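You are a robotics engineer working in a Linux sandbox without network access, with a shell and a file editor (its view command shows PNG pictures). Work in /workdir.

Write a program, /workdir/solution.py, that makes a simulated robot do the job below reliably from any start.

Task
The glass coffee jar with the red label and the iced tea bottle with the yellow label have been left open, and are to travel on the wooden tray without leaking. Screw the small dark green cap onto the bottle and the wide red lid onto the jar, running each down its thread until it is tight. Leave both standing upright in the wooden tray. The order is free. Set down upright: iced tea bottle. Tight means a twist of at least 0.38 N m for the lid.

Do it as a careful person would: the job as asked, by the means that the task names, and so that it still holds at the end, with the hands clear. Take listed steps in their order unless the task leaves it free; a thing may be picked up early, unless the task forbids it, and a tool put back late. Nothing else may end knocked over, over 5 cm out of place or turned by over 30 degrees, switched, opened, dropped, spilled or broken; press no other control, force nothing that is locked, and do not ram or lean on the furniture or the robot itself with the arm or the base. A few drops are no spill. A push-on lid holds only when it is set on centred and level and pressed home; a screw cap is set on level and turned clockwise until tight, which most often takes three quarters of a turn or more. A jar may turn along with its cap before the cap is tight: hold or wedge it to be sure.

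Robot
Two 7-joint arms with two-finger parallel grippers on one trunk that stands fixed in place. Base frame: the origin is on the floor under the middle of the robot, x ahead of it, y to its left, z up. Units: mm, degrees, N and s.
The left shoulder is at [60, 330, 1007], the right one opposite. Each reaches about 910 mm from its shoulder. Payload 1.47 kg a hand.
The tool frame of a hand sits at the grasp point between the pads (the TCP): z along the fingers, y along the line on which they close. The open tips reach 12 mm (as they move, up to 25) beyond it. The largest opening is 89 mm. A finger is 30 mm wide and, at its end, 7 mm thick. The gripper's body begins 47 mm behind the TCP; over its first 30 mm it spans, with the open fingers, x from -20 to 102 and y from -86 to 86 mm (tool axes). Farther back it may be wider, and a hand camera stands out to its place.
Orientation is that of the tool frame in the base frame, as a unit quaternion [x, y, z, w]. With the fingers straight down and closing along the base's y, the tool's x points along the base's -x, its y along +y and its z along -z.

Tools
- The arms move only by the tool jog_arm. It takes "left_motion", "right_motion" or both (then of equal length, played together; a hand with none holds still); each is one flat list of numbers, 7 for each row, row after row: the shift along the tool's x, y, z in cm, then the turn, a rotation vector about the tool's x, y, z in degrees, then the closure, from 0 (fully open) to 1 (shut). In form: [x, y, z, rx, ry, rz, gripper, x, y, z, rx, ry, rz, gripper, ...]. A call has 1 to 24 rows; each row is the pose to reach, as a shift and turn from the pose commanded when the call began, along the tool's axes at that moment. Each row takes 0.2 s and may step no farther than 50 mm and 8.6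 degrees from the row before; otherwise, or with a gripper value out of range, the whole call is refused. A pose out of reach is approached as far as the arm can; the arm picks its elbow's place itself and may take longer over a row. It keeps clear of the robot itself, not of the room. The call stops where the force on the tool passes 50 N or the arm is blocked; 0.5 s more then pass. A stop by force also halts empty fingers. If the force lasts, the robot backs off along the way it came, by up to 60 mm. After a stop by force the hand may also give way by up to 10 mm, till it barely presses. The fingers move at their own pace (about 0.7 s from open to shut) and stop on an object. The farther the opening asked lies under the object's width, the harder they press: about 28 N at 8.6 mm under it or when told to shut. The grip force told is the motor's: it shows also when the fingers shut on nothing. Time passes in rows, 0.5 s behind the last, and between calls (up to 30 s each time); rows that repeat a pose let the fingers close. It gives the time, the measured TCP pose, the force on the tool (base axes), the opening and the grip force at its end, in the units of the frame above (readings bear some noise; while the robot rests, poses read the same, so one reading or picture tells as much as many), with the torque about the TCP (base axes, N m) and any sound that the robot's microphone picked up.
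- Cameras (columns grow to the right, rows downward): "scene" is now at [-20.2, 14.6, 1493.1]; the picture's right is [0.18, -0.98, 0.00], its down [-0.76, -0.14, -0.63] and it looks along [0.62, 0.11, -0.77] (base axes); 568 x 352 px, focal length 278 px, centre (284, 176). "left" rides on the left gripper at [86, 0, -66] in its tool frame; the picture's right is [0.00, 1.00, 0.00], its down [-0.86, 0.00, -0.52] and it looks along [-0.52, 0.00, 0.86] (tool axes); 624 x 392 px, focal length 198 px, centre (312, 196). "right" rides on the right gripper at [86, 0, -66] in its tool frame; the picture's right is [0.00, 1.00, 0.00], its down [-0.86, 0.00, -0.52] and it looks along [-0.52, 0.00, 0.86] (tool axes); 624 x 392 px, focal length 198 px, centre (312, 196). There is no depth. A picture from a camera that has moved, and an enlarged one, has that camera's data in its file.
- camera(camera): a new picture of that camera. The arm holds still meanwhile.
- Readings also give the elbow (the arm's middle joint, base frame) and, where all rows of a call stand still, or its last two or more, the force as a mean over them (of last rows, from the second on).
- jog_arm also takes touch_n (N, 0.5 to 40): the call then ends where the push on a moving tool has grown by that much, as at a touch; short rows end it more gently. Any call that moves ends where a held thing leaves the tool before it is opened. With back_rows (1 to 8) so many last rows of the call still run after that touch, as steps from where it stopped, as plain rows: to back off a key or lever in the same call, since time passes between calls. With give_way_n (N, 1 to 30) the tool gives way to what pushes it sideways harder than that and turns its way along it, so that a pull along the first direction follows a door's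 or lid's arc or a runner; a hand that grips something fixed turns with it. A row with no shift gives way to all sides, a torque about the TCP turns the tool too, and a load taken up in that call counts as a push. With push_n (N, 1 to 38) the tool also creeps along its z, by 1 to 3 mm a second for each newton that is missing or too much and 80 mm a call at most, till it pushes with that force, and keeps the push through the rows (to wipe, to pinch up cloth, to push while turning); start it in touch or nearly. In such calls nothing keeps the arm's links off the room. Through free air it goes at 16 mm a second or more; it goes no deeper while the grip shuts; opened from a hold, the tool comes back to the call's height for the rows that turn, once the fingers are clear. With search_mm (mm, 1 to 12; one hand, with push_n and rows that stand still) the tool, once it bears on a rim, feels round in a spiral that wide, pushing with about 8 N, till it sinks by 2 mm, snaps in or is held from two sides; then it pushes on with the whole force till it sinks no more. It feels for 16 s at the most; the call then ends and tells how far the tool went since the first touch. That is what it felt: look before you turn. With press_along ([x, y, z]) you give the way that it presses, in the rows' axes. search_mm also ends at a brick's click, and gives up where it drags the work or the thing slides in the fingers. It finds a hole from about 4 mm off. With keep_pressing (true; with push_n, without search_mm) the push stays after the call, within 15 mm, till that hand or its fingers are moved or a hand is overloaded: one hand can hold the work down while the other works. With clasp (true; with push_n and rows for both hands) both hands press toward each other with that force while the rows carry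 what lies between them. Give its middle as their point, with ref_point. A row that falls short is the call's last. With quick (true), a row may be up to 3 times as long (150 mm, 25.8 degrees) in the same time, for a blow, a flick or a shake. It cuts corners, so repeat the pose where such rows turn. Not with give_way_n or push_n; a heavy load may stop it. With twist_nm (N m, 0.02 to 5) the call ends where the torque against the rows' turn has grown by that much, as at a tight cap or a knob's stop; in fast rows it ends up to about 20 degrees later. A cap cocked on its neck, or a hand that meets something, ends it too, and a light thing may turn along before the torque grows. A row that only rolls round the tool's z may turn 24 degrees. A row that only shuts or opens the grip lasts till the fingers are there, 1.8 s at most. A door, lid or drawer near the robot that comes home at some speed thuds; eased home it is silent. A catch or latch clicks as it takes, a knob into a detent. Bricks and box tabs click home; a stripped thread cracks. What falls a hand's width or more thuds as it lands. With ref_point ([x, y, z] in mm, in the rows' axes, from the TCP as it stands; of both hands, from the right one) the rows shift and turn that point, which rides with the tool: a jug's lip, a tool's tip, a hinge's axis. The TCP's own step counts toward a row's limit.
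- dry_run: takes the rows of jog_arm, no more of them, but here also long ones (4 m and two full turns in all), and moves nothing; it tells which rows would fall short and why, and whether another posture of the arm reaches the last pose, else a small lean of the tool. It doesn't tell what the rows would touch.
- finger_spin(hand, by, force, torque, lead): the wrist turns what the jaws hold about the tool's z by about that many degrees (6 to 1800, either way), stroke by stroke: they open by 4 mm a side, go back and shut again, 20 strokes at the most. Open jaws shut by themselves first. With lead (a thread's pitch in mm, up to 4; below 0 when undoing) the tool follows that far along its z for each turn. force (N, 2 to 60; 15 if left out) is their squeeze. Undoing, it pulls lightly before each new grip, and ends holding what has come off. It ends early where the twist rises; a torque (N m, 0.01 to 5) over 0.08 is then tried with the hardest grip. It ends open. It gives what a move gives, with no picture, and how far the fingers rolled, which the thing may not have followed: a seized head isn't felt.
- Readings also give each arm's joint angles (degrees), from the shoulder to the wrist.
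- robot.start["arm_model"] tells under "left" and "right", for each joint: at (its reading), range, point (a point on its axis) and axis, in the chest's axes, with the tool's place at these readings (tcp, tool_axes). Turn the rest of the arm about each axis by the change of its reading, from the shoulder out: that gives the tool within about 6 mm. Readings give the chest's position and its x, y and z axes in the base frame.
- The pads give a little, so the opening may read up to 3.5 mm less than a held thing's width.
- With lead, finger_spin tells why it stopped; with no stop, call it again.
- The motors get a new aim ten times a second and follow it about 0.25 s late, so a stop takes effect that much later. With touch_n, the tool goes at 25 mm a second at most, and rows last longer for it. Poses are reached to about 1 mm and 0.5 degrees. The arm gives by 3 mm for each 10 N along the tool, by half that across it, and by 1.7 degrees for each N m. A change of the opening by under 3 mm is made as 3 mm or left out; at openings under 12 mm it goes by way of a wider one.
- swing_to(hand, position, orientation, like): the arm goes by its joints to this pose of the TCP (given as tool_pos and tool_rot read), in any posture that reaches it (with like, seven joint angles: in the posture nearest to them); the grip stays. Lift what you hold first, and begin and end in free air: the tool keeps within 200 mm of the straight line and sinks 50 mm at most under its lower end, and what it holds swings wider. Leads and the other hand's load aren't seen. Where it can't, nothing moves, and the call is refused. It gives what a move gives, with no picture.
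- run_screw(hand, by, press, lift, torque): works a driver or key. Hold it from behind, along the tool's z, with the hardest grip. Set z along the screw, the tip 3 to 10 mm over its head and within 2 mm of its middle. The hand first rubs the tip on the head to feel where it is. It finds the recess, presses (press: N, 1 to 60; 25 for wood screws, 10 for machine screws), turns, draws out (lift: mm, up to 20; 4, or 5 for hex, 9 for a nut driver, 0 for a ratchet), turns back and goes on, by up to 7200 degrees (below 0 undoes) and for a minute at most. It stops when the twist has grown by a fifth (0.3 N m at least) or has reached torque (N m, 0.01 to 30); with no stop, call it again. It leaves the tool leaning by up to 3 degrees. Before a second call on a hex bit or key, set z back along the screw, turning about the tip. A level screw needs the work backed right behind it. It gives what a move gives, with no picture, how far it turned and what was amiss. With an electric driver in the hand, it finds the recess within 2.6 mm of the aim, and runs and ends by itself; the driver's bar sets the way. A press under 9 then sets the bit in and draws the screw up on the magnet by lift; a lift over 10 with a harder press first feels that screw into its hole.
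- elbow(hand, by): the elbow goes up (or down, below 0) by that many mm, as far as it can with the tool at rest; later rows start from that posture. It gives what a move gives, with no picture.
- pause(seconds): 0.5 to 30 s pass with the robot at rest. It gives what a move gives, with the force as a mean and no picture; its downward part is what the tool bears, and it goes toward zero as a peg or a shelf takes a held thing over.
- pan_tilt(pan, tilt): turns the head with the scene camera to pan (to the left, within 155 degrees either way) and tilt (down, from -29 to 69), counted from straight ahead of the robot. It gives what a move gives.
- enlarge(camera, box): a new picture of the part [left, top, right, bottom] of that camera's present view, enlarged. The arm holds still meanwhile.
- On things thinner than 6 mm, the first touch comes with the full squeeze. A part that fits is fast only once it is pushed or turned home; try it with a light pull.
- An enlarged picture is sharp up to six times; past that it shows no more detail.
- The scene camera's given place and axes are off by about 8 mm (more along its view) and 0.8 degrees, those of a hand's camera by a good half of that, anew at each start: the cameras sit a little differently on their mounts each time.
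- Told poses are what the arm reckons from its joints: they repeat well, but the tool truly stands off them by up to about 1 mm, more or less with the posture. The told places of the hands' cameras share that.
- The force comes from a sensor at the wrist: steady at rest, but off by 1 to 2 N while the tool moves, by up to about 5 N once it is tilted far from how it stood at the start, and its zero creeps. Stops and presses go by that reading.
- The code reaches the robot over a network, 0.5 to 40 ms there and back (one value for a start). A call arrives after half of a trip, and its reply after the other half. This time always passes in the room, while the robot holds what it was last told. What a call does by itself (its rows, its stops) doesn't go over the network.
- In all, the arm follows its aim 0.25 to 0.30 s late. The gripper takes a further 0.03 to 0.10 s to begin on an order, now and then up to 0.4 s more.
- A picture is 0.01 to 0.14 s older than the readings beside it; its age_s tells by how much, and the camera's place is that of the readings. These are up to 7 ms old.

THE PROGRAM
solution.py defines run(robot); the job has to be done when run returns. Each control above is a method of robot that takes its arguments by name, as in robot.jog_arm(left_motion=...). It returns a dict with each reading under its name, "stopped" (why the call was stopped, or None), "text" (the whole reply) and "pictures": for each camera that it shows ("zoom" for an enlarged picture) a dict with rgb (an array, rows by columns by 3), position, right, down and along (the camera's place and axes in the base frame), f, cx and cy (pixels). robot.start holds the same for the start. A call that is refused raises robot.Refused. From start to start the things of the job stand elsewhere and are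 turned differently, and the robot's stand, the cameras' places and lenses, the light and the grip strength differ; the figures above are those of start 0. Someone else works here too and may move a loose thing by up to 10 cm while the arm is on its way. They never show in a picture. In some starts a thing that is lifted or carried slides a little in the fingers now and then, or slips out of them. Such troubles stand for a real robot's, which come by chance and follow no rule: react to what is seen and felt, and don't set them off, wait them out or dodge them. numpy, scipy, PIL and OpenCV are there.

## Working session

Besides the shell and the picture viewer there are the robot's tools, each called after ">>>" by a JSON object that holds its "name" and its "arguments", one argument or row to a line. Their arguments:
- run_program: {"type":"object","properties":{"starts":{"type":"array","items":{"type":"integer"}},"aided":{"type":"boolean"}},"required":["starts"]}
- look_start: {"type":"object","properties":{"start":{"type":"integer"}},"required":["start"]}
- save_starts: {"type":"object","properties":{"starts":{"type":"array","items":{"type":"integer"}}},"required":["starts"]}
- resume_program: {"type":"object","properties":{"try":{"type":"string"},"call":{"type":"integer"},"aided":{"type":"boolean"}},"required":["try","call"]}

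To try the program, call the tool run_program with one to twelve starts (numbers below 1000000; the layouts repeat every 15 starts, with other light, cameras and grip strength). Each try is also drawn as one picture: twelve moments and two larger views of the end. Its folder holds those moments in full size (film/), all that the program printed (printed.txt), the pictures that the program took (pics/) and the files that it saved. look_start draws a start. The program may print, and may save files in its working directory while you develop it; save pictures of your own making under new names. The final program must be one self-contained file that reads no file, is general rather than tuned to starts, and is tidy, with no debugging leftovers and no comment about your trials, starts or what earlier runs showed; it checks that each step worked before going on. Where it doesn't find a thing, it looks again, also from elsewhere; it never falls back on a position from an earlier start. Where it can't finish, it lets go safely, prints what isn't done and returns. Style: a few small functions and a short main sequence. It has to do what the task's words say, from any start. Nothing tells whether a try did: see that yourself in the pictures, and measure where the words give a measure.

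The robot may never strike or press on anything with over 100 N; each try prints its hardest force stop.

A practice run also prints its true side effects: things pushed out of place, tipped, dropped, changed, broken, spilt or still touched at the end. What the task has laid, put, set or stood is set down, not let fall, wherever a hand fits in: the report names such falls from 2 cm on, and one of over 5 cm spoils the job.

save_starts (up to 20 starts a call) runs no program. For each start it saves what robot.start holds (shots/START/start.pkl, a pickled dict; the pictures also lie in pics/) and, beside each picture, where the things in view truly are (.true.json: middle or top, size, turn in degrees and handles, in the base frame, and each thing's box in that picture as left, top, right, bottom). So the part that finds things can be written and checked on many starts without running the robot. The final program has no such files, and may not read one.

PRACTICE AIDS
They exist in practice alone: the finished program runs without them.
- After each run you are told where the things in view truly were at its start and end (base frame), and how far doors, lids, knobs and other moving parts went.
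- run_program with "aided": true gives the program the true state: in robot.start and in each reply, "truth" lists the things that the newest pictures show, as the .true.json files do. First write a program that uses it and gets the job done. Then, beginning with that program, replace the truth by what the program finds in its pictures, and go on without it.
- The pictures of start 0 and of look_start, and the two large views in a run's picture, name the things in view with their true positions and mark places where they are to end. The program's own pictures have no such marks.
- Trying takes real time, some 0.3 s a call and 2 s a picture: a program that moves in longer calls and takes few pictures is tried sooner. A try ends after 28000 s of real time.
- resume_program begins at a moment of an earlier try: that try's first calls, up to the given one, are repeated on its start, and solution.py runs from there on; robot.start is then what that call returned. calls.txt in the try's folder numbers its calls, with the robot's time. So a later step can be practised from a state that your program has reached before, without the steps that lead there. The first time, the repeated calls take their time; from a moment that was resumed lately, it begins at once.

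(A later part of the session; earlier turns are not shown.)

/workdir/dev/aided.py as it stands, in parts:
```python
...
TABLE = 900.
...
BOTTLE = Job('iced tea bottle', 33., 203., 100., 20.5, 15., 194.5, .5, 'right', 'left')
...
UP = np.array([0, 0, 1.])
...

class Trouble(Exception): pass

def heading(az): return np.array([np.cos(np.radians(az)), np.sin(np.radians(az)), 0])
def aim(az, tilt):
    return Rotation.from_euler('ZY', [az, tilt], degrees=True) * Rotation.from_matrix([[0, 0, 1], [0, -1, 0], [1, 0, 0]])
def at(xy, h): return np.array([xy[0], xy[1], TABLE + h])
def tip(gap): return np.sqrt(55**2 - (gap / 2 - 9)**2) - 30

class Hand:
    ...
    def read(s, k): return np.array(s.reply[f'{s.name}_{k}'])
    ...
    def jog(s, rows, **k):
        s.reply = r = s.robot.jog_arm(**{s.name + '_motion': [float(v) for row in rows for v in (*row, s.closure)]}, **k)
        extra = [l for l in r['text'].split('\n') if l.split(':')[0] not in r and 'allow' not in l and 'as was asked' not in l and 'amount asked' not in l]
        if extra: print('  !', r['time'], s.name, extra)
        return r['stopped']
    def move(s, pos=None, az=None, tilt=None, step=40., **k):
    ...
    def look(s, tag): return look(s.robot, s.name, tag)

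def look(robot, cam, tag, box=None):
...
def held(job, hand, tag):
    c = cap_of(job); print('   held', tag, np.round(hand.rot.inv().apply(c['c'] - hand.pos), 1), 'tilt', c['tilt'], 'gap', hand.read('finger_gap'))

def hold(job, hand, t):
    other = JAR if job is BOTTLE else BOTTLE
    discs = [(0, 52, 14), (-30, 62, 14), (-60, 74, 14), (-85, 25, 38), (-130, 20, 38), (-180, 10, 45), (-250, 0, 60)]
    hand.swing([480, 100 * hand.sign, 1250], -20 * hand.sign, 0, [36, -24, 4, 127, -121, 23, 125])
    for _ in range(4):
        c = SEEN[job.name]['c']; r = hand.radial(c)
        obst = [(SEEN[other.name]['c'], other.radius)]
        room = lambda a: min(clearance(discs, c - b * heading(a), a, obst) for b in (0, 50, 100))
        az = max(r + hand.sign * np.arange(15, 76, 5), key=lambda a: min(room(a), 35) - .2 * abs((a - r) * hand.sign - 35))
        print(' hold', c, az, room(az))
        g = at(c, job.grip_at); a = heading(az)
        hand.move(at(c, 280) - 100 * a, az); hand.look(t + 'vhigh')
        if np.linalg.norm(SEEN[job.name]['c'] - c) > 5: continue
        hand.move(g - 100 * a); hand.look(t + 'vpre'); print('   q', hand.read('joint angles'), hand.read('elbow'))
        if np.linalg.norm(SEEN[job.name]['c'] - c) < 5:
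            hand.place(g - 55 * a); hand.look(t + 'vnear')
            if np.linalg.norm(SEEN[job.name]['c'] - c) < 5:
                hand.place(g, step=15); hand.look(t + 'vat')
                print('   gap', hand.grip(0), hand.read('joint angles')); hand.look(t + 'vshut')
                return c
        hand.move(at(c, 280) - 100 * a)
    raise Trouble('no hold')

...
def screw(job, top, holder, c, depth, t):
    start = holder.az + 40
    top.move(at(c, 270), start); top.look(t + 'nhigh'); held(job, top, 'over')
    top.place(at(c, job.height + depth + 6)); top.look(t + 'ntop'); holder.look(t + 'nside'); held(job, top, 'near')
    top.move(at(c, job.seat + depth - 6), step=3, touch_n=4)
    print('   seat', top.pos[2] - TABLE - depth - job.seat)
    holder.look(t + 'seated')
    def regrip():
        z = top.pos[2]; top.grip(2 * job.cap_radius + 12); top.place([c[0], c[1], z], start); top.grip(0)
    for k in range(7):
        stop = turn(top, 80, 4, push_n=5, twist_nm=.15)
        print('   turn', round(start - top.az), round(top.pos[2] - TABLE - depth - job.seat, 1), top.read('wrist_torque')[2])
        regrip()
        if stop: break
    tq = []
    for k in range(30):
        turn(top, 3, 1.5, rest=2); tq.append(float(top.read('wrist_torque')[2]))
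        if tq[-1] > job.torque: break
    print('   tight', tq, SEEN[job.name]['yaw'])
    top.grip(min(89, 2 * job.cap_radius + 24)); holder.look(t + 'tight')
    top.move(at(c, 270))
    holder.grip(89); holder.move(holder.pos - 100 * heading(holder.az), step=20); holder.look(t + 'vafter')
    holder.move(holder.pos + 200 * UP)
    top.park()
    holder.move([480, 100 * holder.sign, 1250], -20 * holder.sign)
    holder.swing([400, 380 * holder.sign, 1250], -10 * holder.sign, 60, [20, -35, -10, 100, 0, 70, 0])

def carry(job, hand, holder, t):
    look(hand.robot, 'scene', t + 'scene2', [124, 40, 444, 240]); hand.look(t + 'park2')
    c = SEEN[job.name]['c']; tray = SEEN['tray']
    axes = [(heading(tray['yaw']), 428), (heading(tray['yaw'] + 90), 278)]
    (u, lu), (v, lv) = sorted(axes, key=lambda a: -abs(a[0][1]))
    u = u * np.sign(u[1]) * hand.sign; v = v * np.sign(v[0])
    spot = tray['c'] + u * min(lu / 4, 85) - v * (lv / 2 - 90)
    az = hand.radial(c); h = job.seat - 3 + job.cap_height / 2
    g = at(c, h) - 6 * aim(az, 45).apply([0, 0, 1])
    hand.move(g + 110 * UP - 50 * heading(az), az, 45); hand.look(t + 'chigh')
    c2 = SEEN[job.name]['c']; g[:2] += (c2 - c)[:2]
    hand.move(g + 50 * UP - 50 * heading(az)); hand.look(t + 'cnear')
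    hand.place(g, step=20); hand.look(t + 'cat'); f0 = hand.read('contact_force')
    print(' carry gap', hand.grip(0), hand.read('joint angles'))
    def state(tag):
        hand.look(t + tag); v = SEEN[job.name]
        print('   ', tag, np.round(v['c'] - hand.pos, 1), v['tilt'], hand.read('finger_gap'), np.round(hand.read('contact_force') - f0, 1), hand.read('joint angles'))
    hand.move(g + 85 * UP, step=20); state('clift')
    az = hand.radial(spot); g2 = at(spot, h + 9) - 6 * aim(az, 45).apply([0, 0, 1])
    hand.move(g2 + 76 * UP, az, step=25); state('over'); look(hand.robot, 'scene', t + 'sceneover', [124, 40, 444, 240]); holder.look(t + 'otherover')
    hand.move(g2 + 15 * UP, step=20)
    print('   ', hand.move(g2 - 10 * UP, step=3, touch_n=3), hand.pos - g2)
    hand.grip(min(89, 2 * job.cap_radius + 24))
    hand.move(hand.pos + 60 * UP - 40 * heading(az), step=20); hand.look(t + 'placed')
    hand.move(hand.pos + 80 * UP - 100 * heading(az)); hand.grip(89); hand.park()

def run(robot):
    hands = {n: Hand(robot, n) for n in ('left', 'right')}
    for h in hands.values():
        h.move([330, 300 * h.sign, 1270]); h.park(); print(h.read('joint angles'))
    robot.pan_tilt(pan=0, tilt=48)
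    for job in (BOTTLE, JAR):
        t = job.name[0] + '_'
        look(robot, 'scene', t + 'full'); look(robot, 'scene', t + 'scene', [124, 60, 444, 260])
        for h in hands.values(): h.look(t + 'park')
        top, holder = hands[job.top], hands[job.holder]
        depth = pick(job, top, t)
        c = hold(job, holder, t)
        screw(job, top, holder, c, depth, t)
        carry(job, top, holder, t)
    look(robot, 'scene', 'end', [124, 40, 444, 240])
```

View /workdir/v.png

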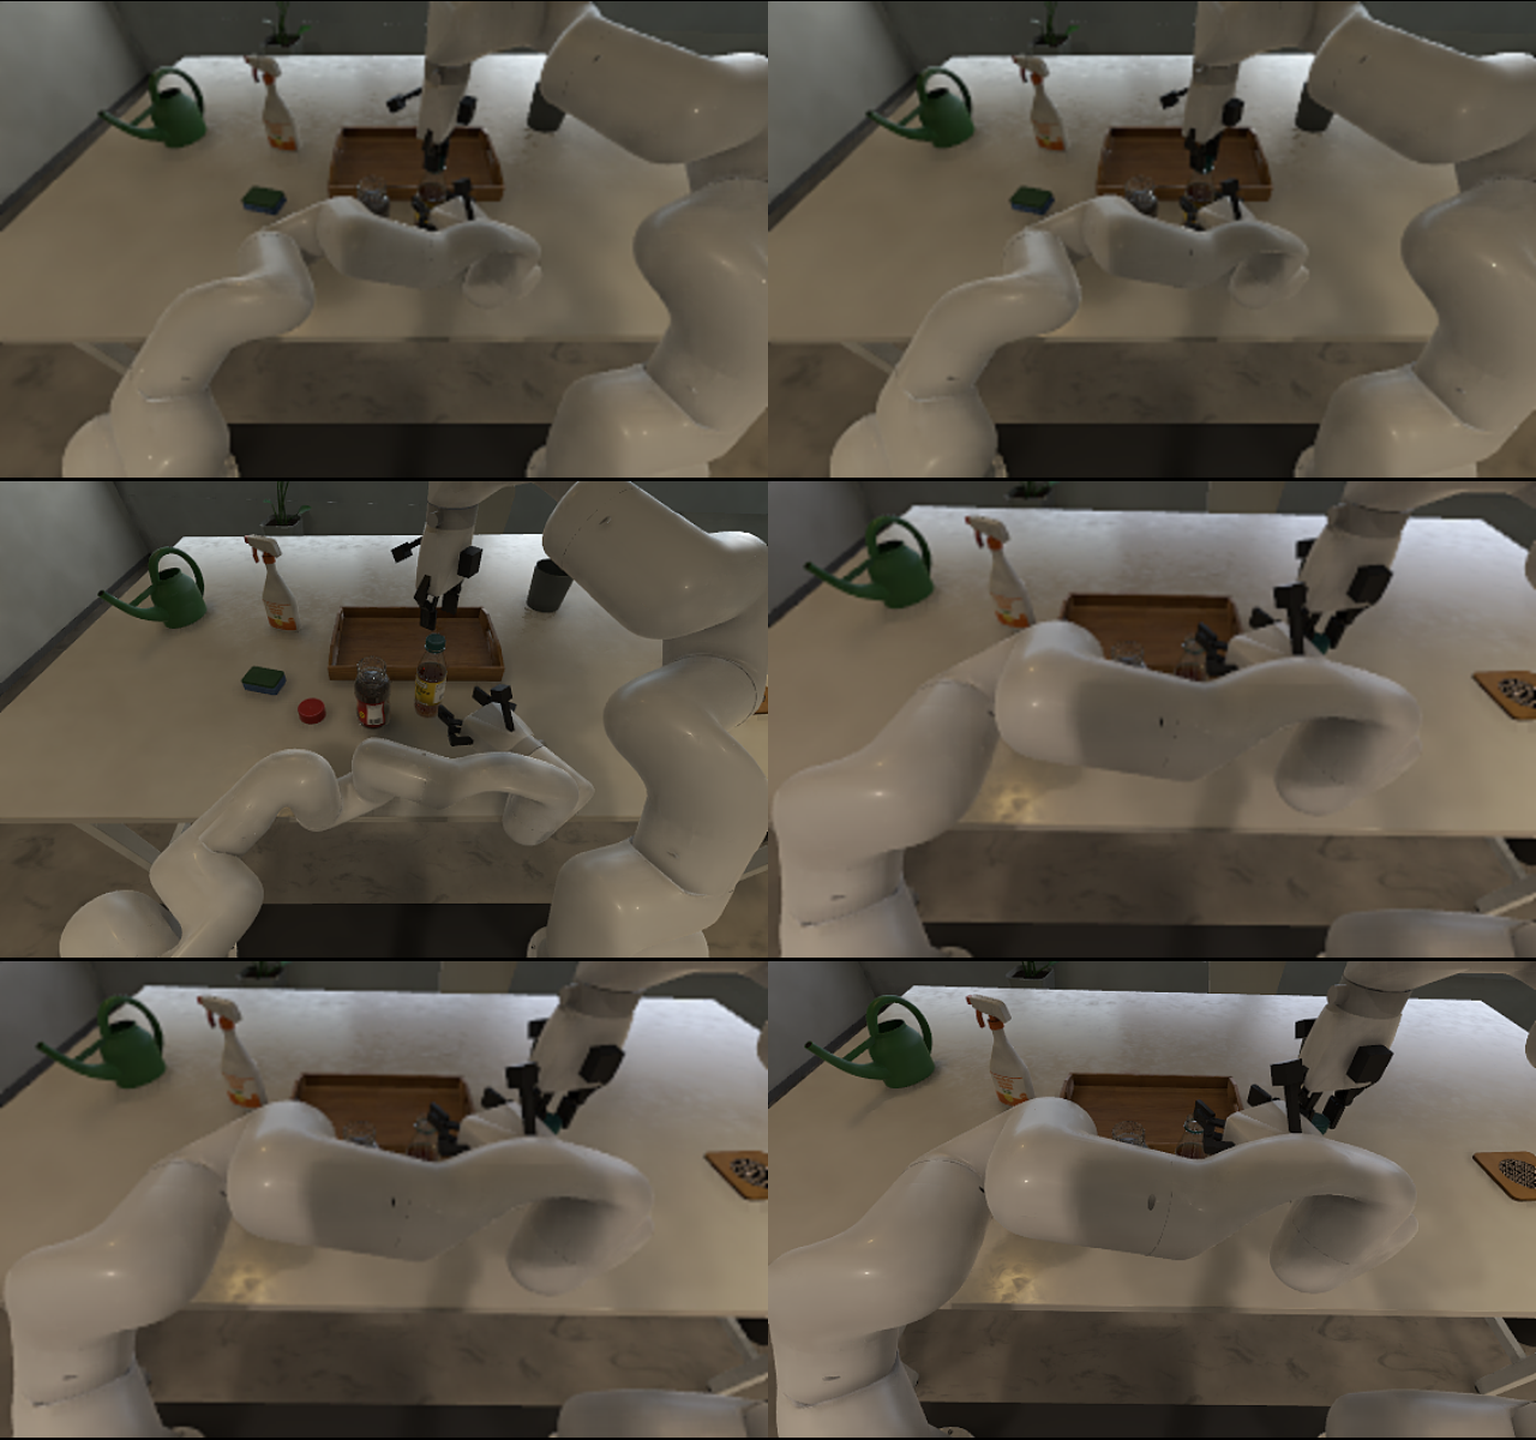

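```bash
cd /workdir; python3 - <<'E'
s=open('dev/aided.py').read()
s=s.replace("class Trouble(Exception): pass","""class Trouble(Exception): pass
_print = print
def print(*a):
    line = ' '.join(map(str, a))
    open('log.txt', 'a').write(line + '\\n')
    if any(k in line for k in ('MOVED', 'LOST', '  !', 'short', 'SLID')): _print(line[:200])""")
s=s.replace("az = max(r + hand.sign * np.arange(15, 76, 5), key=lambda a: min(room(a), 35) - .2 * abs((a - r) * hand.sign - 35))",
"az = max([a for a in r + hand.sign * np.arange(15, 76, 5) if np.linalg.norm((c - 347 * heading(a))[:2] - hand.shoulder) < 560], key=lambda a: min(room(a), 25) - .4 * abs((a - r) * hand.sign - 35))")
s=s.replace("        c = hold(job, holder, t)\n","        top.move([420, 400 * top.sign, 1170], 0); top.look(t + 'wait'); held(job, top, 'wait')\n        c = hold(job, holder, t)\n")
s=s.replace("    holder.look(t + 'seated')\n","""    if top.pos[2] - TABLE - depth - job.seat > 4:
        top.jog([np.zeros(6)] * 2, push_n=8, search_mm=6); print('   searched', top.pos - at(c, depth + job.seat)); c = top.pos
    holder.look(t + 'seated')
""")
s=s.replace("'gap', hand.read('finger_gap'))\n\ndef hold","'gap', hand.read('finger_gap'))\n    if c['tilt'] > 2 or np.linalg.norm(hand.rot.inv().apply(c['c'] - hand.pos) - [0, 0, 19.3 if job is BOTTLE else 9.6]) > 2.5: print('SLID', job.name, tag, np.round(hand.rot.inv().apply(c['c'] - hand.pos), 1), c['tilt'])\n\ndef hold")
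s=s.replace("    hand.move(g + 85 * UP, step=20)","        if v['tilt'] > 2 or abs((v['c'] - hand.pos)[2] + (101.7 if job is BOTTLE else 76.7)) > 2: print('SLID', job.name, tag, np.round(v['c'] - hand.pos, 1), v['tilt'])\n    hand.move(g + 85 * UP, step=20)")
s=s.replace("    look(robot, 'scene', 'end'","    look(robot, 'scene', 'end'")
open('dev/aided.py','w').write(s)
E
cp dev/aided.py solution.py
```

```text
(no output)
```

>>> {"name": "run_program", "arguments": {
  "starts": [1010,1011,1018,1019,20003,20004,777,31415],
  "aided": true
}}

```text
start 1010: the program crashed; ended at 108 s after 85 calls; force stops 1, the hardest at 66 N; side effects: none; picture: runs/013_start1010/film.png
truly, at the start (base frame, mm): iced tea bottle middle [557.0, -110.0, 1001.0], turned -147.0 degrees; coffee jar middle [529.0, 20.0, 981.0], turned -174.0 degrees; tray top [817.0, -90.0, 909.0], turned -91.0 degrees; lid middle [543.0, 170.0, 913.0], turned -90.0 degrees; lid middle [440.0, -270.0, 907.0], turned -90.0 degrees
truly, at the end (base frame, mm): iced tea bottle middle [558.0, -109.0, 1001.0], turned -149.0 degrees; coffee jar middle [529.0, 20.0, 981.0], turned -174.0 degrees; tray top [817.0, -90.0, 909.0], turned -91.0 degrees; lid middle [558.0, -109.0, 1099.0], turned 42.0 degrees
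Traceback (most recent call last):
  File "solution.py", line 209, in run
    screw(job, top, holder, c, depth, t)
    ~~~~~^^^^^^^^^^^^^^^^^^^^^^^^^^^^^^^
  File "solution.py", line 165, in screw
    top.park()
    ~~~~~~~~^^
  File "solution.py", line 65, in park
    def park(s): s.move([400, 380 * s.sign, 1250], -10 * s.sign, 60)
                 ~~~~~~^^^^^^^^^^^^^^^^^^^^^^^^^^^^^^^^^^^^^^^^^^^^^
  File "solution.py", line 53, in move
    raise Trouble(stop)
<run_path>.Trouble: stopped in row 7 (left hand): the force on the tool passed its limit at 66 N (the readings are from after the stop) (hand on the other arm); the commanded pose is now the measured one

start 1011: the program ran to its end; ended at 269 s after 218 calls; force stops 0; side effects: none; picture: runs/013_start1011/film.png
truly, at the start (base frame, mm): iced tea bottle middle [528.0, -80.0, 1001.0], turned 95.0 degrees; coffee jar middle [541.0, 41.0, 981.0], turned -170.0 degrees; tray top [798.0, 0.0, 909.0], turned -90.0 degrees; lid middle [478.0, 220.0, 913.0], turned -90.0 degrees; lid middle [440.0, -220.0, 907.0], turned -90.0 degrees
truly, at the end (base frame, mm): iced tea bottle middle [749.0, -85.0, 1010.0], turned 86.0 degrees; coffee jar middle [749.0, 84.0, 990.0], turned -159.0 degrees; tray top [798.0, 0.0, 909.0], turned -90.0 degrees; sponge middle [650.0, 360.0, 916.0]
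truly, parts that move: spray bottle trigger turns from 0 (shut) to 20 (open) degrees: -0 at the start, -0 to -0 on the way, -0 at the end

start 1018: the program ran to its end; ended at 277 s after 225 calls; force stops 0; side effects: none; picture: runs/013_start1018/film.png
truly, at the start (base frame, mm): iced tea bottle middle [459.0, -60.0, 1001.0], turned -84.0 degrees; coffee jar middle [571.0, 132.0, 981.0], turned -119.0 degrees; tray top [823.0, 50.0, 909.0], turned -90.0 degrees; lid middle [440.0, -170.0, 907.0], turned -90.0 degrees
truly, at the end (base frame, mm): iced tea bottle middle [774.0, -36.0, 1010.0], turned -96.0 degrees; coffee jar middle [774.0, 135.0, 990.0], turned -114.0 degrees; tray top [823.0, 50.0, 909.0], turned -90.0 degrees; sponge middle [650.0, 410.0, 916.0]
truly, parts that move: spray bottle trigger turns from 0 (shut) to 20 (open) degrees: -0 at the start, -0 to -0 on the way, -0 at the end

start 1019: the program ran to its end; ended at 256 s after 214 calls; force stops 0; side effects: none; picture: runs/013_start1019/film.png
truly, at the start (base frame, mm): iced tea bottle middle [372.0, -60.0, 1001.0], turned -165.0 degrees; coffee jar middle [420.0, 77.0, 981.0], turned -67.0 degrees; tray top [734.0, 25.0, 909.0], turned 3.0 degrees; lid middle [382.0, 220.0, 913.0], turned -90.0 degrees; lid middle [440.0, -220.0, 907.0], turned -90.0 degrees
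truly, at the end (base frame, mm): iced tea bottle middle [614.0, -49.0, 1010.0], turned -179.0 degrees; coffee jar middle [606.0, 89.0, 990.0], turned -56.0 degrees; tray top [734.0, 25.0, 909.0], turned 3.0 degrees; spray bottle trigger middle [774.0, 395.0, 1125.0], turned to -0.0 degrees (shut 0.0, open 20.0); lid middle [606.0, 89.0, 1063.0], turned 101.0 degrees; lid middle [614.0, -49.0, 1108.0], turned -7.0 degrees; sponge middle [650.0, 360.0, 916.0]; spray bottle middle [762.0, 360.0, 1035.0], turned -110.0 degrees
truly, parts that move: spray bottle trigger turns from 0 (shut) to 20 (open) degrees: -0 at the start, -0 to -0 on the way, -0 at the end

start 20003: the program ran to its end; ended at 284 s after 225 calls; force stops 0; side effects: none; picture: runs/013_start20003/film.png
truly, at the start (base frame, mm): iced tea bottle middle [528.0, -81.0, 1001.0], turned -159.0 degrees; coffee jar middle [440.0, 151.0, 981.0], turned -141.0 degrees; tray top [760.0, 41.0, 909.0], turned -90.0 degrees; lid middle [440.0, -220.0, 907.0], turned -90.0 degrees; lid middle [440.0, 261.0, 913.0], turned -90.0 degrees
truly, at the end (base frame, mm): iced tea bottle middle [712.0, -44.0, 1010.0], turned -164.0 degrees; coffee jar middle [712.0, 126.0, 990.0], turned -140.0 degrees; tray top [760.0, 41.0, 909.0], turned -90.0 degrees; sponge middle [650.0, 360.0, 916.0]; lid middle [712.0, 126.0, 1063.0], turned -23.0 degrees
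truly, parts that move: spray bottle trigger turns from 0 (shut) to 20 (open) degrees: -0 at the start, -0 to -0 on the way, -0 at the end

start 20004: the program ran to its end; ended at 286 s after 225 calls; force stops 0; side effects: none; picture: runs/013_start20004/film.png
truly, at the start (base frame, mm): iced tea bottle middle [370.0, -149.0, 1001.0], turned 47.0 degrees; coffee jar middle [443.0, -20.0, 981.0], turned 115.0 degrees; tray top [760.0, -92.0, 909.0], turned -90.0 degrees; lid middle [440.0, 128.0, 913.0], turned -90.0 degrees; lid middle [440.0, -270.0, 907.0], turned -90.0 degrees; sponge middle [650.0, 310.0, 916.0]
truly, at the end (base frame, mm): iced tea bottle middle [711.0, -176.0, 1010.0], turned 33.0 degrees; coffee jar middle [710.0, -6.0, 990.0], turned 130.0 degrees; tray top [760.0, -92.0, 909.0], turned -90.0 degrees; lid middle [711.0, -176.0, 1108.0], turned 3.0 degrees; sponge middle [650.0, 310.0, 916.0]
truly, parts that move: spray bottle trigger turns from 0 (shut) to 20 (open) degrees: -0 at the start, -0 to -0 on the way, -0 at the end

start 777: the program ran to its end; ended at 267 s after 221 calls; force stops 0; side effects: none; picture: runs/013_start777/film.png
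truly, at the start (base frame, mm): iced tea bottle middle [408.0, -42.0, 1001.0], turned -116.0 degrees; coffee jar middle [525.0, 193.0, 981.0], turned -3.0 degrees; tray top [743.0, 92.0, 909.0], turned -92.0 degrees; lid middle [397.0, 270.0, 913.0], turned -90.0 degrees; lid middle [440.0, -170.0, 907.0], turned -90.0 degrees
truly, at the end (base frame, mm): iced tea bottle middle [690.0, 10.0, 1010.0], turned -128.0 degrees; coffee jar middle [697.0, 179.0, 990.0], turned 0.0 degrees; tray top [743.0, 92.0, 909.0], turned -92.0 degrees; lid middle [697.0, 179.0, 1063.0], turned 44.0 degrees; spray bottle trigger middle [789.0, 445.0, 1125.0], turned to -0.0 degrees (shut 0.0, open 20.0); sponge middle [650.0, 410.0, 916.0]
truly, parts that move: spray bottle trigger turns from 0 (shut) to 20 (open) degrees: -0 at the start, -0 to -0 on the way, -0 at the end

start 31415: the program crashed; ended at 121 s after 94 calls; force stops 1, the hardest at 67 N; side effects: none; picture: runs/013_start31415/film.png
truly, at the start (base frame, mm): iced tea bottle middle [557.0, -110.0, 1001.0], turned -147.0 degrees; coffee jar middle [529.0, 20.0, 981.0], turned -174.0 degrees; tray top [817.0, -90.0, 909.0], turned -91.0 degrees; lid middle [543.0, 170.0, 913.0], turned -90.0 degrees; lid middle [440.0, -270.0, 907.0], turned -90.0 degrees; sponge middle [650.0, 310.0, 916.0]
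truly, at the end (base frame, mm): iced tea bottle middle [556.0, -109.0, 1001.0], turned -149.0 degrees; coffee jar middle [529.0, 20.0, 981.0], turned -174.0 degrees; tray top [817.0, -90.0, 909.0], turned -91.0 degrees; lid middle [556.0, -109.0, 1099.0], turned 43.0 degrees
Traceback (most recent call last):
  File "solution.py", line 209, in run
    screw(job, top, holder, c, depth, t)
    ~~~~~^^^^^^^^^^^^^^^^^^^^^^^^^^^^^^^
  File "solution.py", line 165, in screw
    top.park()
    ~~~~~~~~^^
  File "solution.py", line 65, in park
    def park(s): s.move([400, 380 * s.sign, 1250], -10 * s.sign, 60)
                 ~~~~~~^^^^^^^^^^^^^^^^^^^^^^^^^^^^^^^^^^^^^^^^^^^^^
  File "solution.py", line 53, in move
    raise Trouble(stop)
<run_path>.Trouble: stopped in row 7 (left hand): the force on the tool passed its limit at 67 N (the readings are from after the stop) (hand on the other arm); the commanded pose is now the measured one
```

```bash
cd /workdir && ls . dev runs && cat dev/aided.py
```

```text
.:
dev
ls_truth.py
m_left.png
m_right.png
m_scene.png
pics
runs
shots
solution.py
start0
v.png
v2.png

dev:
aided.py
base.py
e1.py
e2.py
e3.py
e4.py
kin.py
mont.py
ortho.py

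runs:
002_start1
003_start0
004_start0
005_start1
006_start1
007_start1
008_start1
009_start1
010_start1
011_start1
012_start0
012_start10
012_start11
012_start12
012_start2
012_start3
012_start4
012_start5
012_start6
012_start7
012_start8
012_start9
013_start1010
013_start1011
013_start1018
013_start1019
013_start20003
013_start20004
013_start31415
013_start777
import pickle
from collections import namedtuple
import numpy as np
from scipy.spatial.transform import Rotation

TABLE = 900.
Job = namedtuple('Job', 'name radius height grip_at cap_radius cap_height seat torque top holder')
BOTTLE = Job('iced tea bottle', 33., 203., 100., 20.5, 15., 194.5, .5, 'right', 'left')
JAR = Job('coffee jar', 40., 163., 97., 33., 26., 143.6, .55, 'left', 'right')
UP = np.array([0, 0, 1.])
N = [0]; SEEN = {}

class Trouble(Exception): pass
_print = print
def print(*a):
    line = ' '.join(map(str, a))
    open('log.txt', 'a').write(line + '\n')
    if any(k in line for k in ('MOVED', 'LOST', '  !', 'short', 'SLID')): _print(line[:200])

def heading(az): return np.array([np.cos(np.radians(az)), np.sin(np.radians(az)), 0])
def aim(az, tilt):
    return Rotation.from_euler('ZY', [az, tilt], degrees=True) * Rotation.from_matrix([[0, 0, 1], [0, -1, 0], [1, 0, 0]])
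def at(xy, h): return np.array([xy[0], xy[1], TABLE + h])
def tip(gap): return np.sqrt(55**2 - (gap / 2 - 9)**2) - 30

class Hand:
    def __init__(s, robot, name):
        s.robot, s.name, s.sign = robot, name, 1 if name == 'left' else -1
        s.az, s.tilt, s.closure = -180. * s.sign, 90., 0.
        s.shoulder = np.array([60, 330. * s.sign]); s.reply = robot.start
    def read(s, k): return np.array(s.reply[f'{s.name}_{k}'])
    pos = property(lambda s: s.read('tool_pos'))
    rot = property(lambda s: Rotation.from_quat(s.read('tool_rot')))
    def radial(s, xy):
        d = xy[:2] - s.shoulder
        return np.degrees(np.arctan2(d[1], d[0]))
    def jog(s, rows, **k):
        s.reply = r = s.robot.jog_arm(**{s.name + '_motion': [float(v) for row in rows for v in (*row, s.closure)]}, **k)
        extra = [l for l in r['text'].split('\n') if l.split(':')[0] not in r and 'allow' not in l and 'as was asked' not in l and 'amount asked' not in l]
        if extra: print('  !', r['time'], s.name, extra)
        return r['stopped']
    def move(s, pos=None, az=None, tilt=None, step=40., **k):
        a = np.r_[s.pos, s.az, s.tilt]
        b = np.r_[s.pos if pos is None else pos, s.az if az is None else az, s.tilt if tilt is None else tilt]
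        n = int(max(np.linalg.norm((b - a)[:3]) / step, np.linalg.norm((b - a)[3:]) / 7)) + 1
        path = np.linspace(a, b, n + 1)[1:]
        s.az, s.tilt = b[3:]
        for i in range(0, n, 24):
            back, p = s.rot.inv(), s.pos
            stop = s.jog([np.r_[back.apply(w[:3] - p) / 10, (back * aim(*w[3:])).as_rotvec(degrees=True)] for w in path[i:i + 24]], **k)
            if stop:
                if k: return stop
                raise Trouble(stop)
        if not k and np.linalg.norm(s.pos - b[:3]) > 8: print('  short', s.name, s.pos, b, s.read('joint angles'))
    def place(s, pos, az=None, tilt=None, step=40.):
        for _ in range(4):
            s.move(pos, az, tilt, step)
            if np.linalg.norm(s.pos - pos) < .6: return
    def grip(s, gap):
        s.closure = 1 - gap / 89; s.jog([np.zeros(6)])
        return float(s.read('finger_gap'))
    def swing(s, pos, az, tilt, like):
        s.reply = s.robot.swing_to(hand=s.name, position=list(map(float, pos)), orientation=aim(az, tilt).as_quat().tolist(), like=like)
        s.az, s.tilt = az, tilt
    def park(s): s.move([400, 380 * s.sign, 1250], -10 * s.sign, 60)
    def look(s, tag): return look(s.robot, s.name, tag)

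def look(robot, cam, tag, box=None):
    r = robot.camera(camera=cam) if box is None else robot.enlarge(camera=cam, box=box)
    N[0] += 1
    pickle.dump(dict(pic=r['pictures'][cam if box is None else 'zoom'], cam=cam, reply={k: v for k, v in r.items() if k != 'pictures'}), open(f'd{N[0]:03d}_{tag}.pkl', 'wb'))
    for t in r['truth']:
        key = t['name'] + (str(t['size'][0] > 52) if t['name'] == 'lid' else '')
        c = np.array(t.get('centre', t.get('top')))
        if key in SEEN and np.linalg.norm(SEEN[key]['c'][:2] - c[:2]) > 4 and not (key[:3] == 'lid' and c[2] > 930) and not tag.endswith(('over', 'placed')):
            print('  MOVED', key, SEEN[key]['c'], '->', c, 'between', SEEN[key]['tag'], 'and', tag)
        SEEN[key] = dict(t, c=c, tag=tag)
    return r
def cap_of(job): return SEEN['lid' + str(job is JAR)]

def clearance(discs, origin, az, others):
    f, l = heading(az)[:2], heading(az + 90)[:2]
    return min(np.linalg.norm(origin[:2] + x * f + y * s * l - c[:2]) - r - R for x, y, r in discs for s in (1, -1) for c, R in others)
def vessels(): return [(SEEN[j.name]['c'], j.radius) for j in (BOTTLE, JAR)]

def pick(job, hand, t):
    gap = min(89, 2 * job.cap_radius + 24)
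    discs = [(0, 20, 36), (0, gap / 2 + 30, 12), (60, 0, 10), (95, 0, 18)]
    for _ in range(4):
        c = cap_of(job)['c']; r = hand.radial(c)
        az = max(r + np.arange(-150, 151, 10), key=lambda a: min(clearance(discs, c, a, vessels()), 45) - .03 * abs(a - r))
        print(' pick', c, az, clearance(discs, c, az, vessels()))
        hand.closure = 1 - gap / 89
        hand.move(at(c, 270), az, 90); hand.look(t + 'caphigh')
        if np.linalg.norm(cap_of(job)['c'] - c) > 5: continue
        hand.move(at(c, 70)); hand.look(t + 'caplow')
        if np.linalg.norm(cap_of(job)['c'] - c) < 5:
            depth = tip(2 * job.cap_radius) + 3
            hand.place(at(c, depth)); hand.look(t + 'capat'); depth = hand.pos[2] - TABLE
            g = hand.grip(0)
            hand.move(at(c, 60)); hand.look(t + 'caplift'); held(job, hand, 'lift')
            hand.move(at(c, 270)); hand.look(t + 'capheld'); held(job, hand, 'up')
            if hand.read('finger_gap') > 2 * job.cap_radius - 5: return depth
            print('  LOST')
        hand.move(at(c, 270))
    raise Trouble('no cap')
def held(job, hand, tag):
    c = cap_of(job); print('   held', tag, np.round(hand.rot.inv().apply(c['c'] - hand.pos), 1), 'tilt', c['tilt'], 'gap', hand.read('finger_gap'))
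    if c['tilt'] > 2 or np.linalg.norm(hand.rot.inv().apply(c['c'] - hand.pos) - [0, 0, 19.3 if job is BOTTLE else 9.6]) > 2.5: print('SLID', job.name, tag, np.round(hand.rot.inv().apply(c['c'] - hand.pos), 1), c['tilt'])

def hold(job, hand, t):
    other = JAR if job is BOTTLE else BOTTLE
    discs = [(0, 52, 14), (-30, 62, 14), (-60, 74, 14), (-85, 25, 38), (-130, 20, 38), (-180, 10, 45), (-250, 0, 60)]
    hand.swing([480, 100 * hand.sign, 1250], -20 * hand.sign, 0, [36, -24, 4, 127, -121, 23, 125])
    for _ in range(4):
        c = SEEN[job.name]['c']; r = hand.radial(c)
        obst = [(SEEN[other.name]['c'], other.radius)]
        room = lambda a: min(clearance(discs, c - b * heading(a), a, obst) for b in (0, 50, 100))
        az = max([a for a in r + hand.sign * np.arange(15, 76, 5) if np.linalg.norm((c - 347 * heading(a))[:2] - hand.shoulder) < 560], key=lambda a: min(room(a), 25) - .4 * abs((a - r) * hand.sign - 35))
        print(' hold', c, az, room(az))
        g = at(c, job.grip_at); a = heading(az)
        hand.move(at(c, 280) - 100 * a, az); hand.look(t + 'vhigh')
        if np.linalg.norm(SEEN[job.name]['c'] - c) > 5: continue
        hand.move(g - 100 * a); hand.look(t + 'vpre'); print('   q', hand.read('joint angles'), hand.read('elbow'))
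        if np.linalg.norm(SEEN[job.name]['c'] - c) < 5:
            hand.place(g - 55 * a); hand.look(t + 'vnear')
            if np.linalg.norm(SEEN[job.name]['c'] - c) < 5:
                hand.place(g, step=15); hand.look(t + 'vat')
                print('   gap', hand.grip(0), hand.read('joint angles')); hand.look(t + 'vshut')
                return c
        hand.move(at(c, 280) - 100 * a)
    raise Trouble('no hold')

def turn(hand, angle, step, **k):
    n = int(np.ceil(angle / step))
    stop = hand.jog([(0, 0, 0 if k.get('push_n') else a * 4 / 3600, 0, 0, a) for a in np.linspace(0, angle, n + 1)[1:]] + [(0, 0, 0, 0, 0, angle)] * k.pop('rest', 0), **k)
    x = hand.rot.apply([1, 0, 0]); hand.az += (np.degrees(np.arctan2(x[1], x[0])) - hand.az + 180) % 360 - 180
    return stop

def screw(job, top, holder, c, depth, t):
    start = holder.az + 40
    top.move(at(c, 270), start); top.look(t + 'nhigh'); held(job, top, 'over')
    top.place(at(c, job.height + depth + 6)); top.look(t + 'ntop'); holder.look(t + 'nside'); held(job, top, 'near')
    top.move(at(c, job.seat + depth - 6), step=3, touch_n=4)
    print('   seat', top.pos[2] - TABLE - depth - job.seat)
    if top.pos[2] - TABLE - depth - job.seat > 4:
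        top.jog([np.zeros(6)] * 2, push_n=8, search_mm=6); print('   searched', top.pos - at(c, depth + job.seat)); c = top.pos
    holder.look(t + 'seated')
    def regrip():
        z = top.pos[2]; top.grip(2 * job.cap_radius + 12); top.place([c[0], c[1], z], start); top.grip(0)
    for k in range(7):
        stop = turn(top, 80, 4, push_n=5, twist_nm=.15)
        print('   turn', round(start - top.az), round(top.pos[2] - TABLE - depth - job.seat, 1), top.read('wrist_torque')[2])
        regrip()
        if stop: break
    tq = []
    for k in range(30):
        turn(top, 3, 1.5, rest=2); tq.append(float(top.read('wrist_torque')[2]))
        if tq[-1] > job.torque: break
    print('   tight', tq, SEEN[job.name]['yaw'])
    top.grip(min(89, 2 * job.cap_radius + 24)); holder.look(t + 'tight')
    top.move(at(c, 270))
    holder.grip(89); holder.move(holder.pos - 100 * heading(holder.az), step=20); holder.look(t + 'vafter')
    holder.move(holder.pos + 200 * UP)
    top.park()
    holder.move([480, 100 * holder.sign, 1250], -20 * holder.sign)
    holder.swing([400, 380 * holder.sign, 1250], -10 * holder.sign, 60, [20, -35, -10, 100, 0, 70, 0])

def carry(job, hand, holder, t):
    look(hand.robot, 'scene', t + 'scene2', [124, 40, 444, 240]); hand.look(t + 'park2')
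    c = SEEN[job.name]['c']; tray = SEEN['tray']
    axes = [(heading(tray['yaw']), 428), (heading(tray['yaw'] + 90), 278)]
    (u, lu), (v, lv) = sorted(axes, key=lambda a: -abs(a[0][1]))
    u = u * np.sign(u[1]) * hand.sign; v = v * np.sign(v[0])
    spot = tray['c'] + u * min(lu / 4, 85) - v * (lv / 2 - 90)
    az = hand.radial(c); h = job.seat - 3 + job.cap_height / 2
    g = at(c, h) - 6 * aim(az, 45).apply([0, 0, 1])
    hand.move(g + 110 * UP - 50 * heading(az), az, 45); hand.look(t + 'chigh')
    c2 = SEEN[job.name]['c']; g[:2] += (c2 - c)[:2]
    hand.move(g + 50 * UP - 50 * heading(az)); hand.look(t + 'cnear')
    hand.place(g, step=20); hand.look(t + 'cat'); f0 = hand.read('contact_force')
    print(' carry gap', hand.grip(0), hand.read('joint angles'))
    def state(tag):
        hand.look(t + tag); v = SEEN[job.name]
        print('   ', tag, np.round(v['c'] - hand.pos, 1), v['tilt'], hand.read('finger_gap'), np.round(hand.read('contact_force') - f0, 1), hand.read('joint angles'))
        if v['tilt'] > 2 or abs((v['c'] - hand.pos)[2] + (101.7 if job is BOTTLE else 76.7)) > 2: print('SLID', job.name, tag, np.round(v['c'] - hand.pos, 1), v['tilt'])
    hand.move(g + 85 * UP, step=20); state('clift')
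    az = hand.radial(spot); g2 = at(spot, h + 9) - 6 * aim(az, 45).apply([0, 0, 1])
    hand.move(g2 + 76 * UP, az, step=25); state('over'); look(hand.robot, 'scene', t + 'sceneover', [124, 40, 444, 240]); holder.look(t + 'otherover')
    hand.move(g2 + 15 * UP, step=20)
    print('   ', hand.move(g2 - 10 * UP, step=3, touch_n=3), hand.pos - g2)
    hand.grip(min(89, 2 * job.cap_radius + 24))
    hand.move(hand.pos + 60 * UP - 40 * heading(az), step=20); hand.look(t + 'placed')
    hand.move(hand.pos + 80 * UP - 100 * heading(az)); hand.grip(89); hand.park()

def run(robot):
    hands = {n: Hand(robot, n) for n in ('left', 'right')}
    for h in hands.values():
        h.move([330, 300 * h.sign, 1270]); h.park(); print(h.read('joint angles'))
    robot.pan_tilt(pan=0, tilt=48)
    for job in (BOTTLE, JAR):
        t = job.name[0] + '_'
        look(robot, 'scene', t + 'full'); look(robot, 'scene', t + 'scene', [124, 60, 444, 260])
        for h in hands.values(): h.look(t + 'park')
        top, holder = hands[job.top], hands[job.holder]
        depth = pick(job, top, t)
        top.move([420, 400 * top.sign, 1170], 0); top.look(t + 'wait'); held(job, top, 'wait')
        c = hold(job, holder, t)
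        screw(job, top, holder, c, depth, t)
        carry(job, top, holder, t)
    look(robot, 'scene', 'end', [124, 40, 444, 240])
```

```bash
cd /workdir && cat dev/mont.py dev/ortho.py; ls runs/013_start* | head -120; cat shots/0/pics/000_scene.true.json 2>/dev/null | head -80; ls shots/0 shots/0/pics
```

```text
import sys,pickle,numpy as np
from PIL import Image
out,cols=sys.argv[1],int(sys.argv[2]); sc=float(sys.argv[3])
ims=[]
for f in sys.argv[4:]:
    im=Image.fromarray(pickle.load(open(f,'rb'))['pic']['rgb']) if f.endswith('.pkl') else Image.open(f).convert('RGB')
    ims.append(im.resize((int(im.width*sc),int(im.height*sc)),Image.LANCZOS))
w=max(i.width for i in ims);h=max(i.height for i in ims)
M=Image.new('RGB',(w*cols,h*((len(ims)+cols-1)//cols)))
for i,im in enumerate(ims): M.paste(im,((i%cols)*w,(i//cols)*h))
M.save(out)
import pickle,numpy as np,cv2
def proj(p,X):
    d=np.asarray(X,float)-p['position']; z=d@p['along']
    return np.stack([p['cx']+p['f']*(d@p['right'])/z,p['cy']+p['f']*(d@p['down'])/z],-1)
def plane(p,o,u,v,ur,vr,s=4,grid=10):
    U,V=np.meshgrid(np.arange(ur[0],ur[1],1/s),np.arange(vr[1],vr[0],-1/s))
    q=(proj(p,np.array(o)+U[...,None]*u+V[...,None]*v)-0.5).astype(np.float32)
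    im=cv2.remap(p['rgb'],q[...,0],q[...,1],cv2.INTER_CUBIC)
    im=(255*(im/255.)**0.7).astype(np.uint8)
    if grid:
        ov=im.copy()
        for a in range(int(np.ceil(ur[0]/grid))*grid,ur[1],grid):
            x=int((a-ur[0])*s); cv2.line(ov,(x,0),(x,im.shape[0]),(0,255,255),1)
            if a%(2*grid)==0: cv2.putText(im,str(a),(x,12),0,0.4,(255,0,0),1)
        for a in range(int(np.ceil(vr[0]/grid))*grid,vr[1],grid):
            y=int((vr[1]-a)*s); cv2.line(ov,(0,y),(im.shape[1],y),(0,255,255),1)
            if a%(2*grid)==0: cv2.putText(im,str(a),(0,y),0,0.4,(255,0,0),1)
        im=cv2.addWeighted(im,0.8,ov,0.2,0)
    return im
def facing(p,c,**k):
    d=np.array(c)-p['position'][:2]; d/=np.linalg.norm(d)
    return plane(p,[*c,900],np.array([d[1],-d[0],0]),np.array([0,0,1.]),**k)
def L(f): return pickle.load(open(f,'rb'))['pic']
runs/013_start1010:
calls.txt
d001_i_full.pkl
d002_i_scene.pkl
d003_i_park.pkl
d004_i_park.pkl
d005_i_caphigh.pkl
d006_i_caplow.pkl
d007_i_capat.pkl
d008_i_caplift.pkl
d009_i_capheld.pkl
d010_i_wait.pkl
d011_i_vhigh.pkl
d012_i_vpre.pkl
d013_i_vnear.pkl
d014_i_vat.pkl
d015_i_vshut.pkl
d016_i_nhigh.pkl
d017_i_ntop.pkl
d018_i_nside.pkl
d019_i_seated.pkl
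d020_i_tight.pkl
d021_i_vafter.pkl
film
film.png
log.txt
pics
printed.txt
solution.py

runs/013_start1011:
calls.txt
d001_i_full.pkl
d002_i_scene.pkl
d003_i_park.pkl
d004_i_park.pkl
d005_i_caphigh.pkl
d006_i_caplow.pkl
d007_i_capat.pkl
d008_i_caplift.pkl
d009_i_capheld.pkl
d010_i_wait.pkl
d011_i_vhigh.pkl
d012_i_vpre.pkl
d013_i_vnear.pkl
d014_i_vat.pkl
d015_i_vshut.pkl
d016_i_nhigh.pkl
d017_i_ntop.pkl
d018_i_nside.pkl
d019_i_seated.pkl
d020_i_tight.pkl
d021_i_vafter.pkl
d022_i_scene2.pkl
d023_i_park2.pkl
d024_i_chigh.pkl
d025_i_cnear.pkl
d026_i_cat.pkl
d027_i_clift.pkl
d028_i_over.pkl
d029_i_sceneover.pkl
d030_i_otherover.pkl
d031_i_placed.pkl
d032_c_full.pkl
d033_c_scene.pkl
d034_c_park.pkl
d035_c_park.pkl
d036_c_caphigh.pkl
d037_c_caplow.pkl
d038_c_capat.pkl
d039_c_caplift.pkl
d040_c_capheld.pkl
d041_c_wait.pkl
d042_c_vhigh.pkl
d043_c_vpre.pkl
d044_c_vnear.pkl
d045_c_vat.pkl
d046_c_vshut.pkl
d047_c_nhigh.pkl
d048_c_ntop.pkl
d049_c_nside.pkl
d050_c_seated.pkl
d051_c_tight.pkl
d052_c_vafter.pkl
d053_c_scene2.pkl
d054_c_park2.pkl
d055_c_chigh.pkl
d056_c_cnear.pkl
d057_c_cat.pkl
d058_c_clift.pkl
d059_c_over.pkl
d060_c_sceneover.pkl
d061_c_otherover.pkl
d062_c_placed.pkl
d063_end.pkl
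film
film.png
log.txt
pics
printed.txt
solution.py

runs/013_start1018:
calls.txt
d001_i_full.pkl
d002_i_scene.pkl
d003_i_park.pkl
d004_i_park.pkl
d005_i_caphigh.pkl
d006_i_caplow.pkl
d007_i_capat.pkl
d008_i_caplift.pkl
d009_i_capheld.pkl
d010_i_wait.pkl
d011_i_vhigh.pkl
d012_i_vpre.pkl
d013_i_vnear.pkl
d014_i_vat.pkl
d015_i_vshut.pkl
d016_i_nhigh.pkl
{"time_s": 0.0, "things": [{"name": "iced tea bottle", "centre": [549.0, -119.0, 1001.0], "size": [66.0, 66.0, 203.0], "yaw": 117.0, "tilt": 0, "foot_top_z": [900.0, 1103.0], "box": [359, 102, 397, 173]}, {"name": "coffee jar", "centre": [544.0, 20.0, 981.0], "size": [80.0, 80.0, 163.0], "yaw": 59.0, "tilt": 0, "foot_top_z": [900.0, 1063.0], "box": [308, 109, 340, 170]}, {"name": "tray", "top": [780.0, -50.0, 909.0], "size": [428.0, 278.0], "yaw": -90.0}, {"name": "lid", "centre": [460.0, 170.0, 913.0], "size": [66.0, 65.0, 26.0], "yaw": -90.0, "tilt": 0, "foot_top_z": [900.0, 926.0], "box": [252, 162, 276, 185]}, {"name": "lid", "centre": [490.0, -270.0, 907.0], "size": [41.0, 41.0, 15.0], "yaw": -90.0, "tilt": 0, "foot_top_z": [900.0, 915.0], "box": [420, 180, 438, 195]}]}shots/0:
pics
start.pkl

shots/0/pics:
000_left.json
000_left.png
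000_left.true.json
000_right.json
000_right.png
000_right.true.json
000_scene.json
000_scene.png
000_scene.true.json
```

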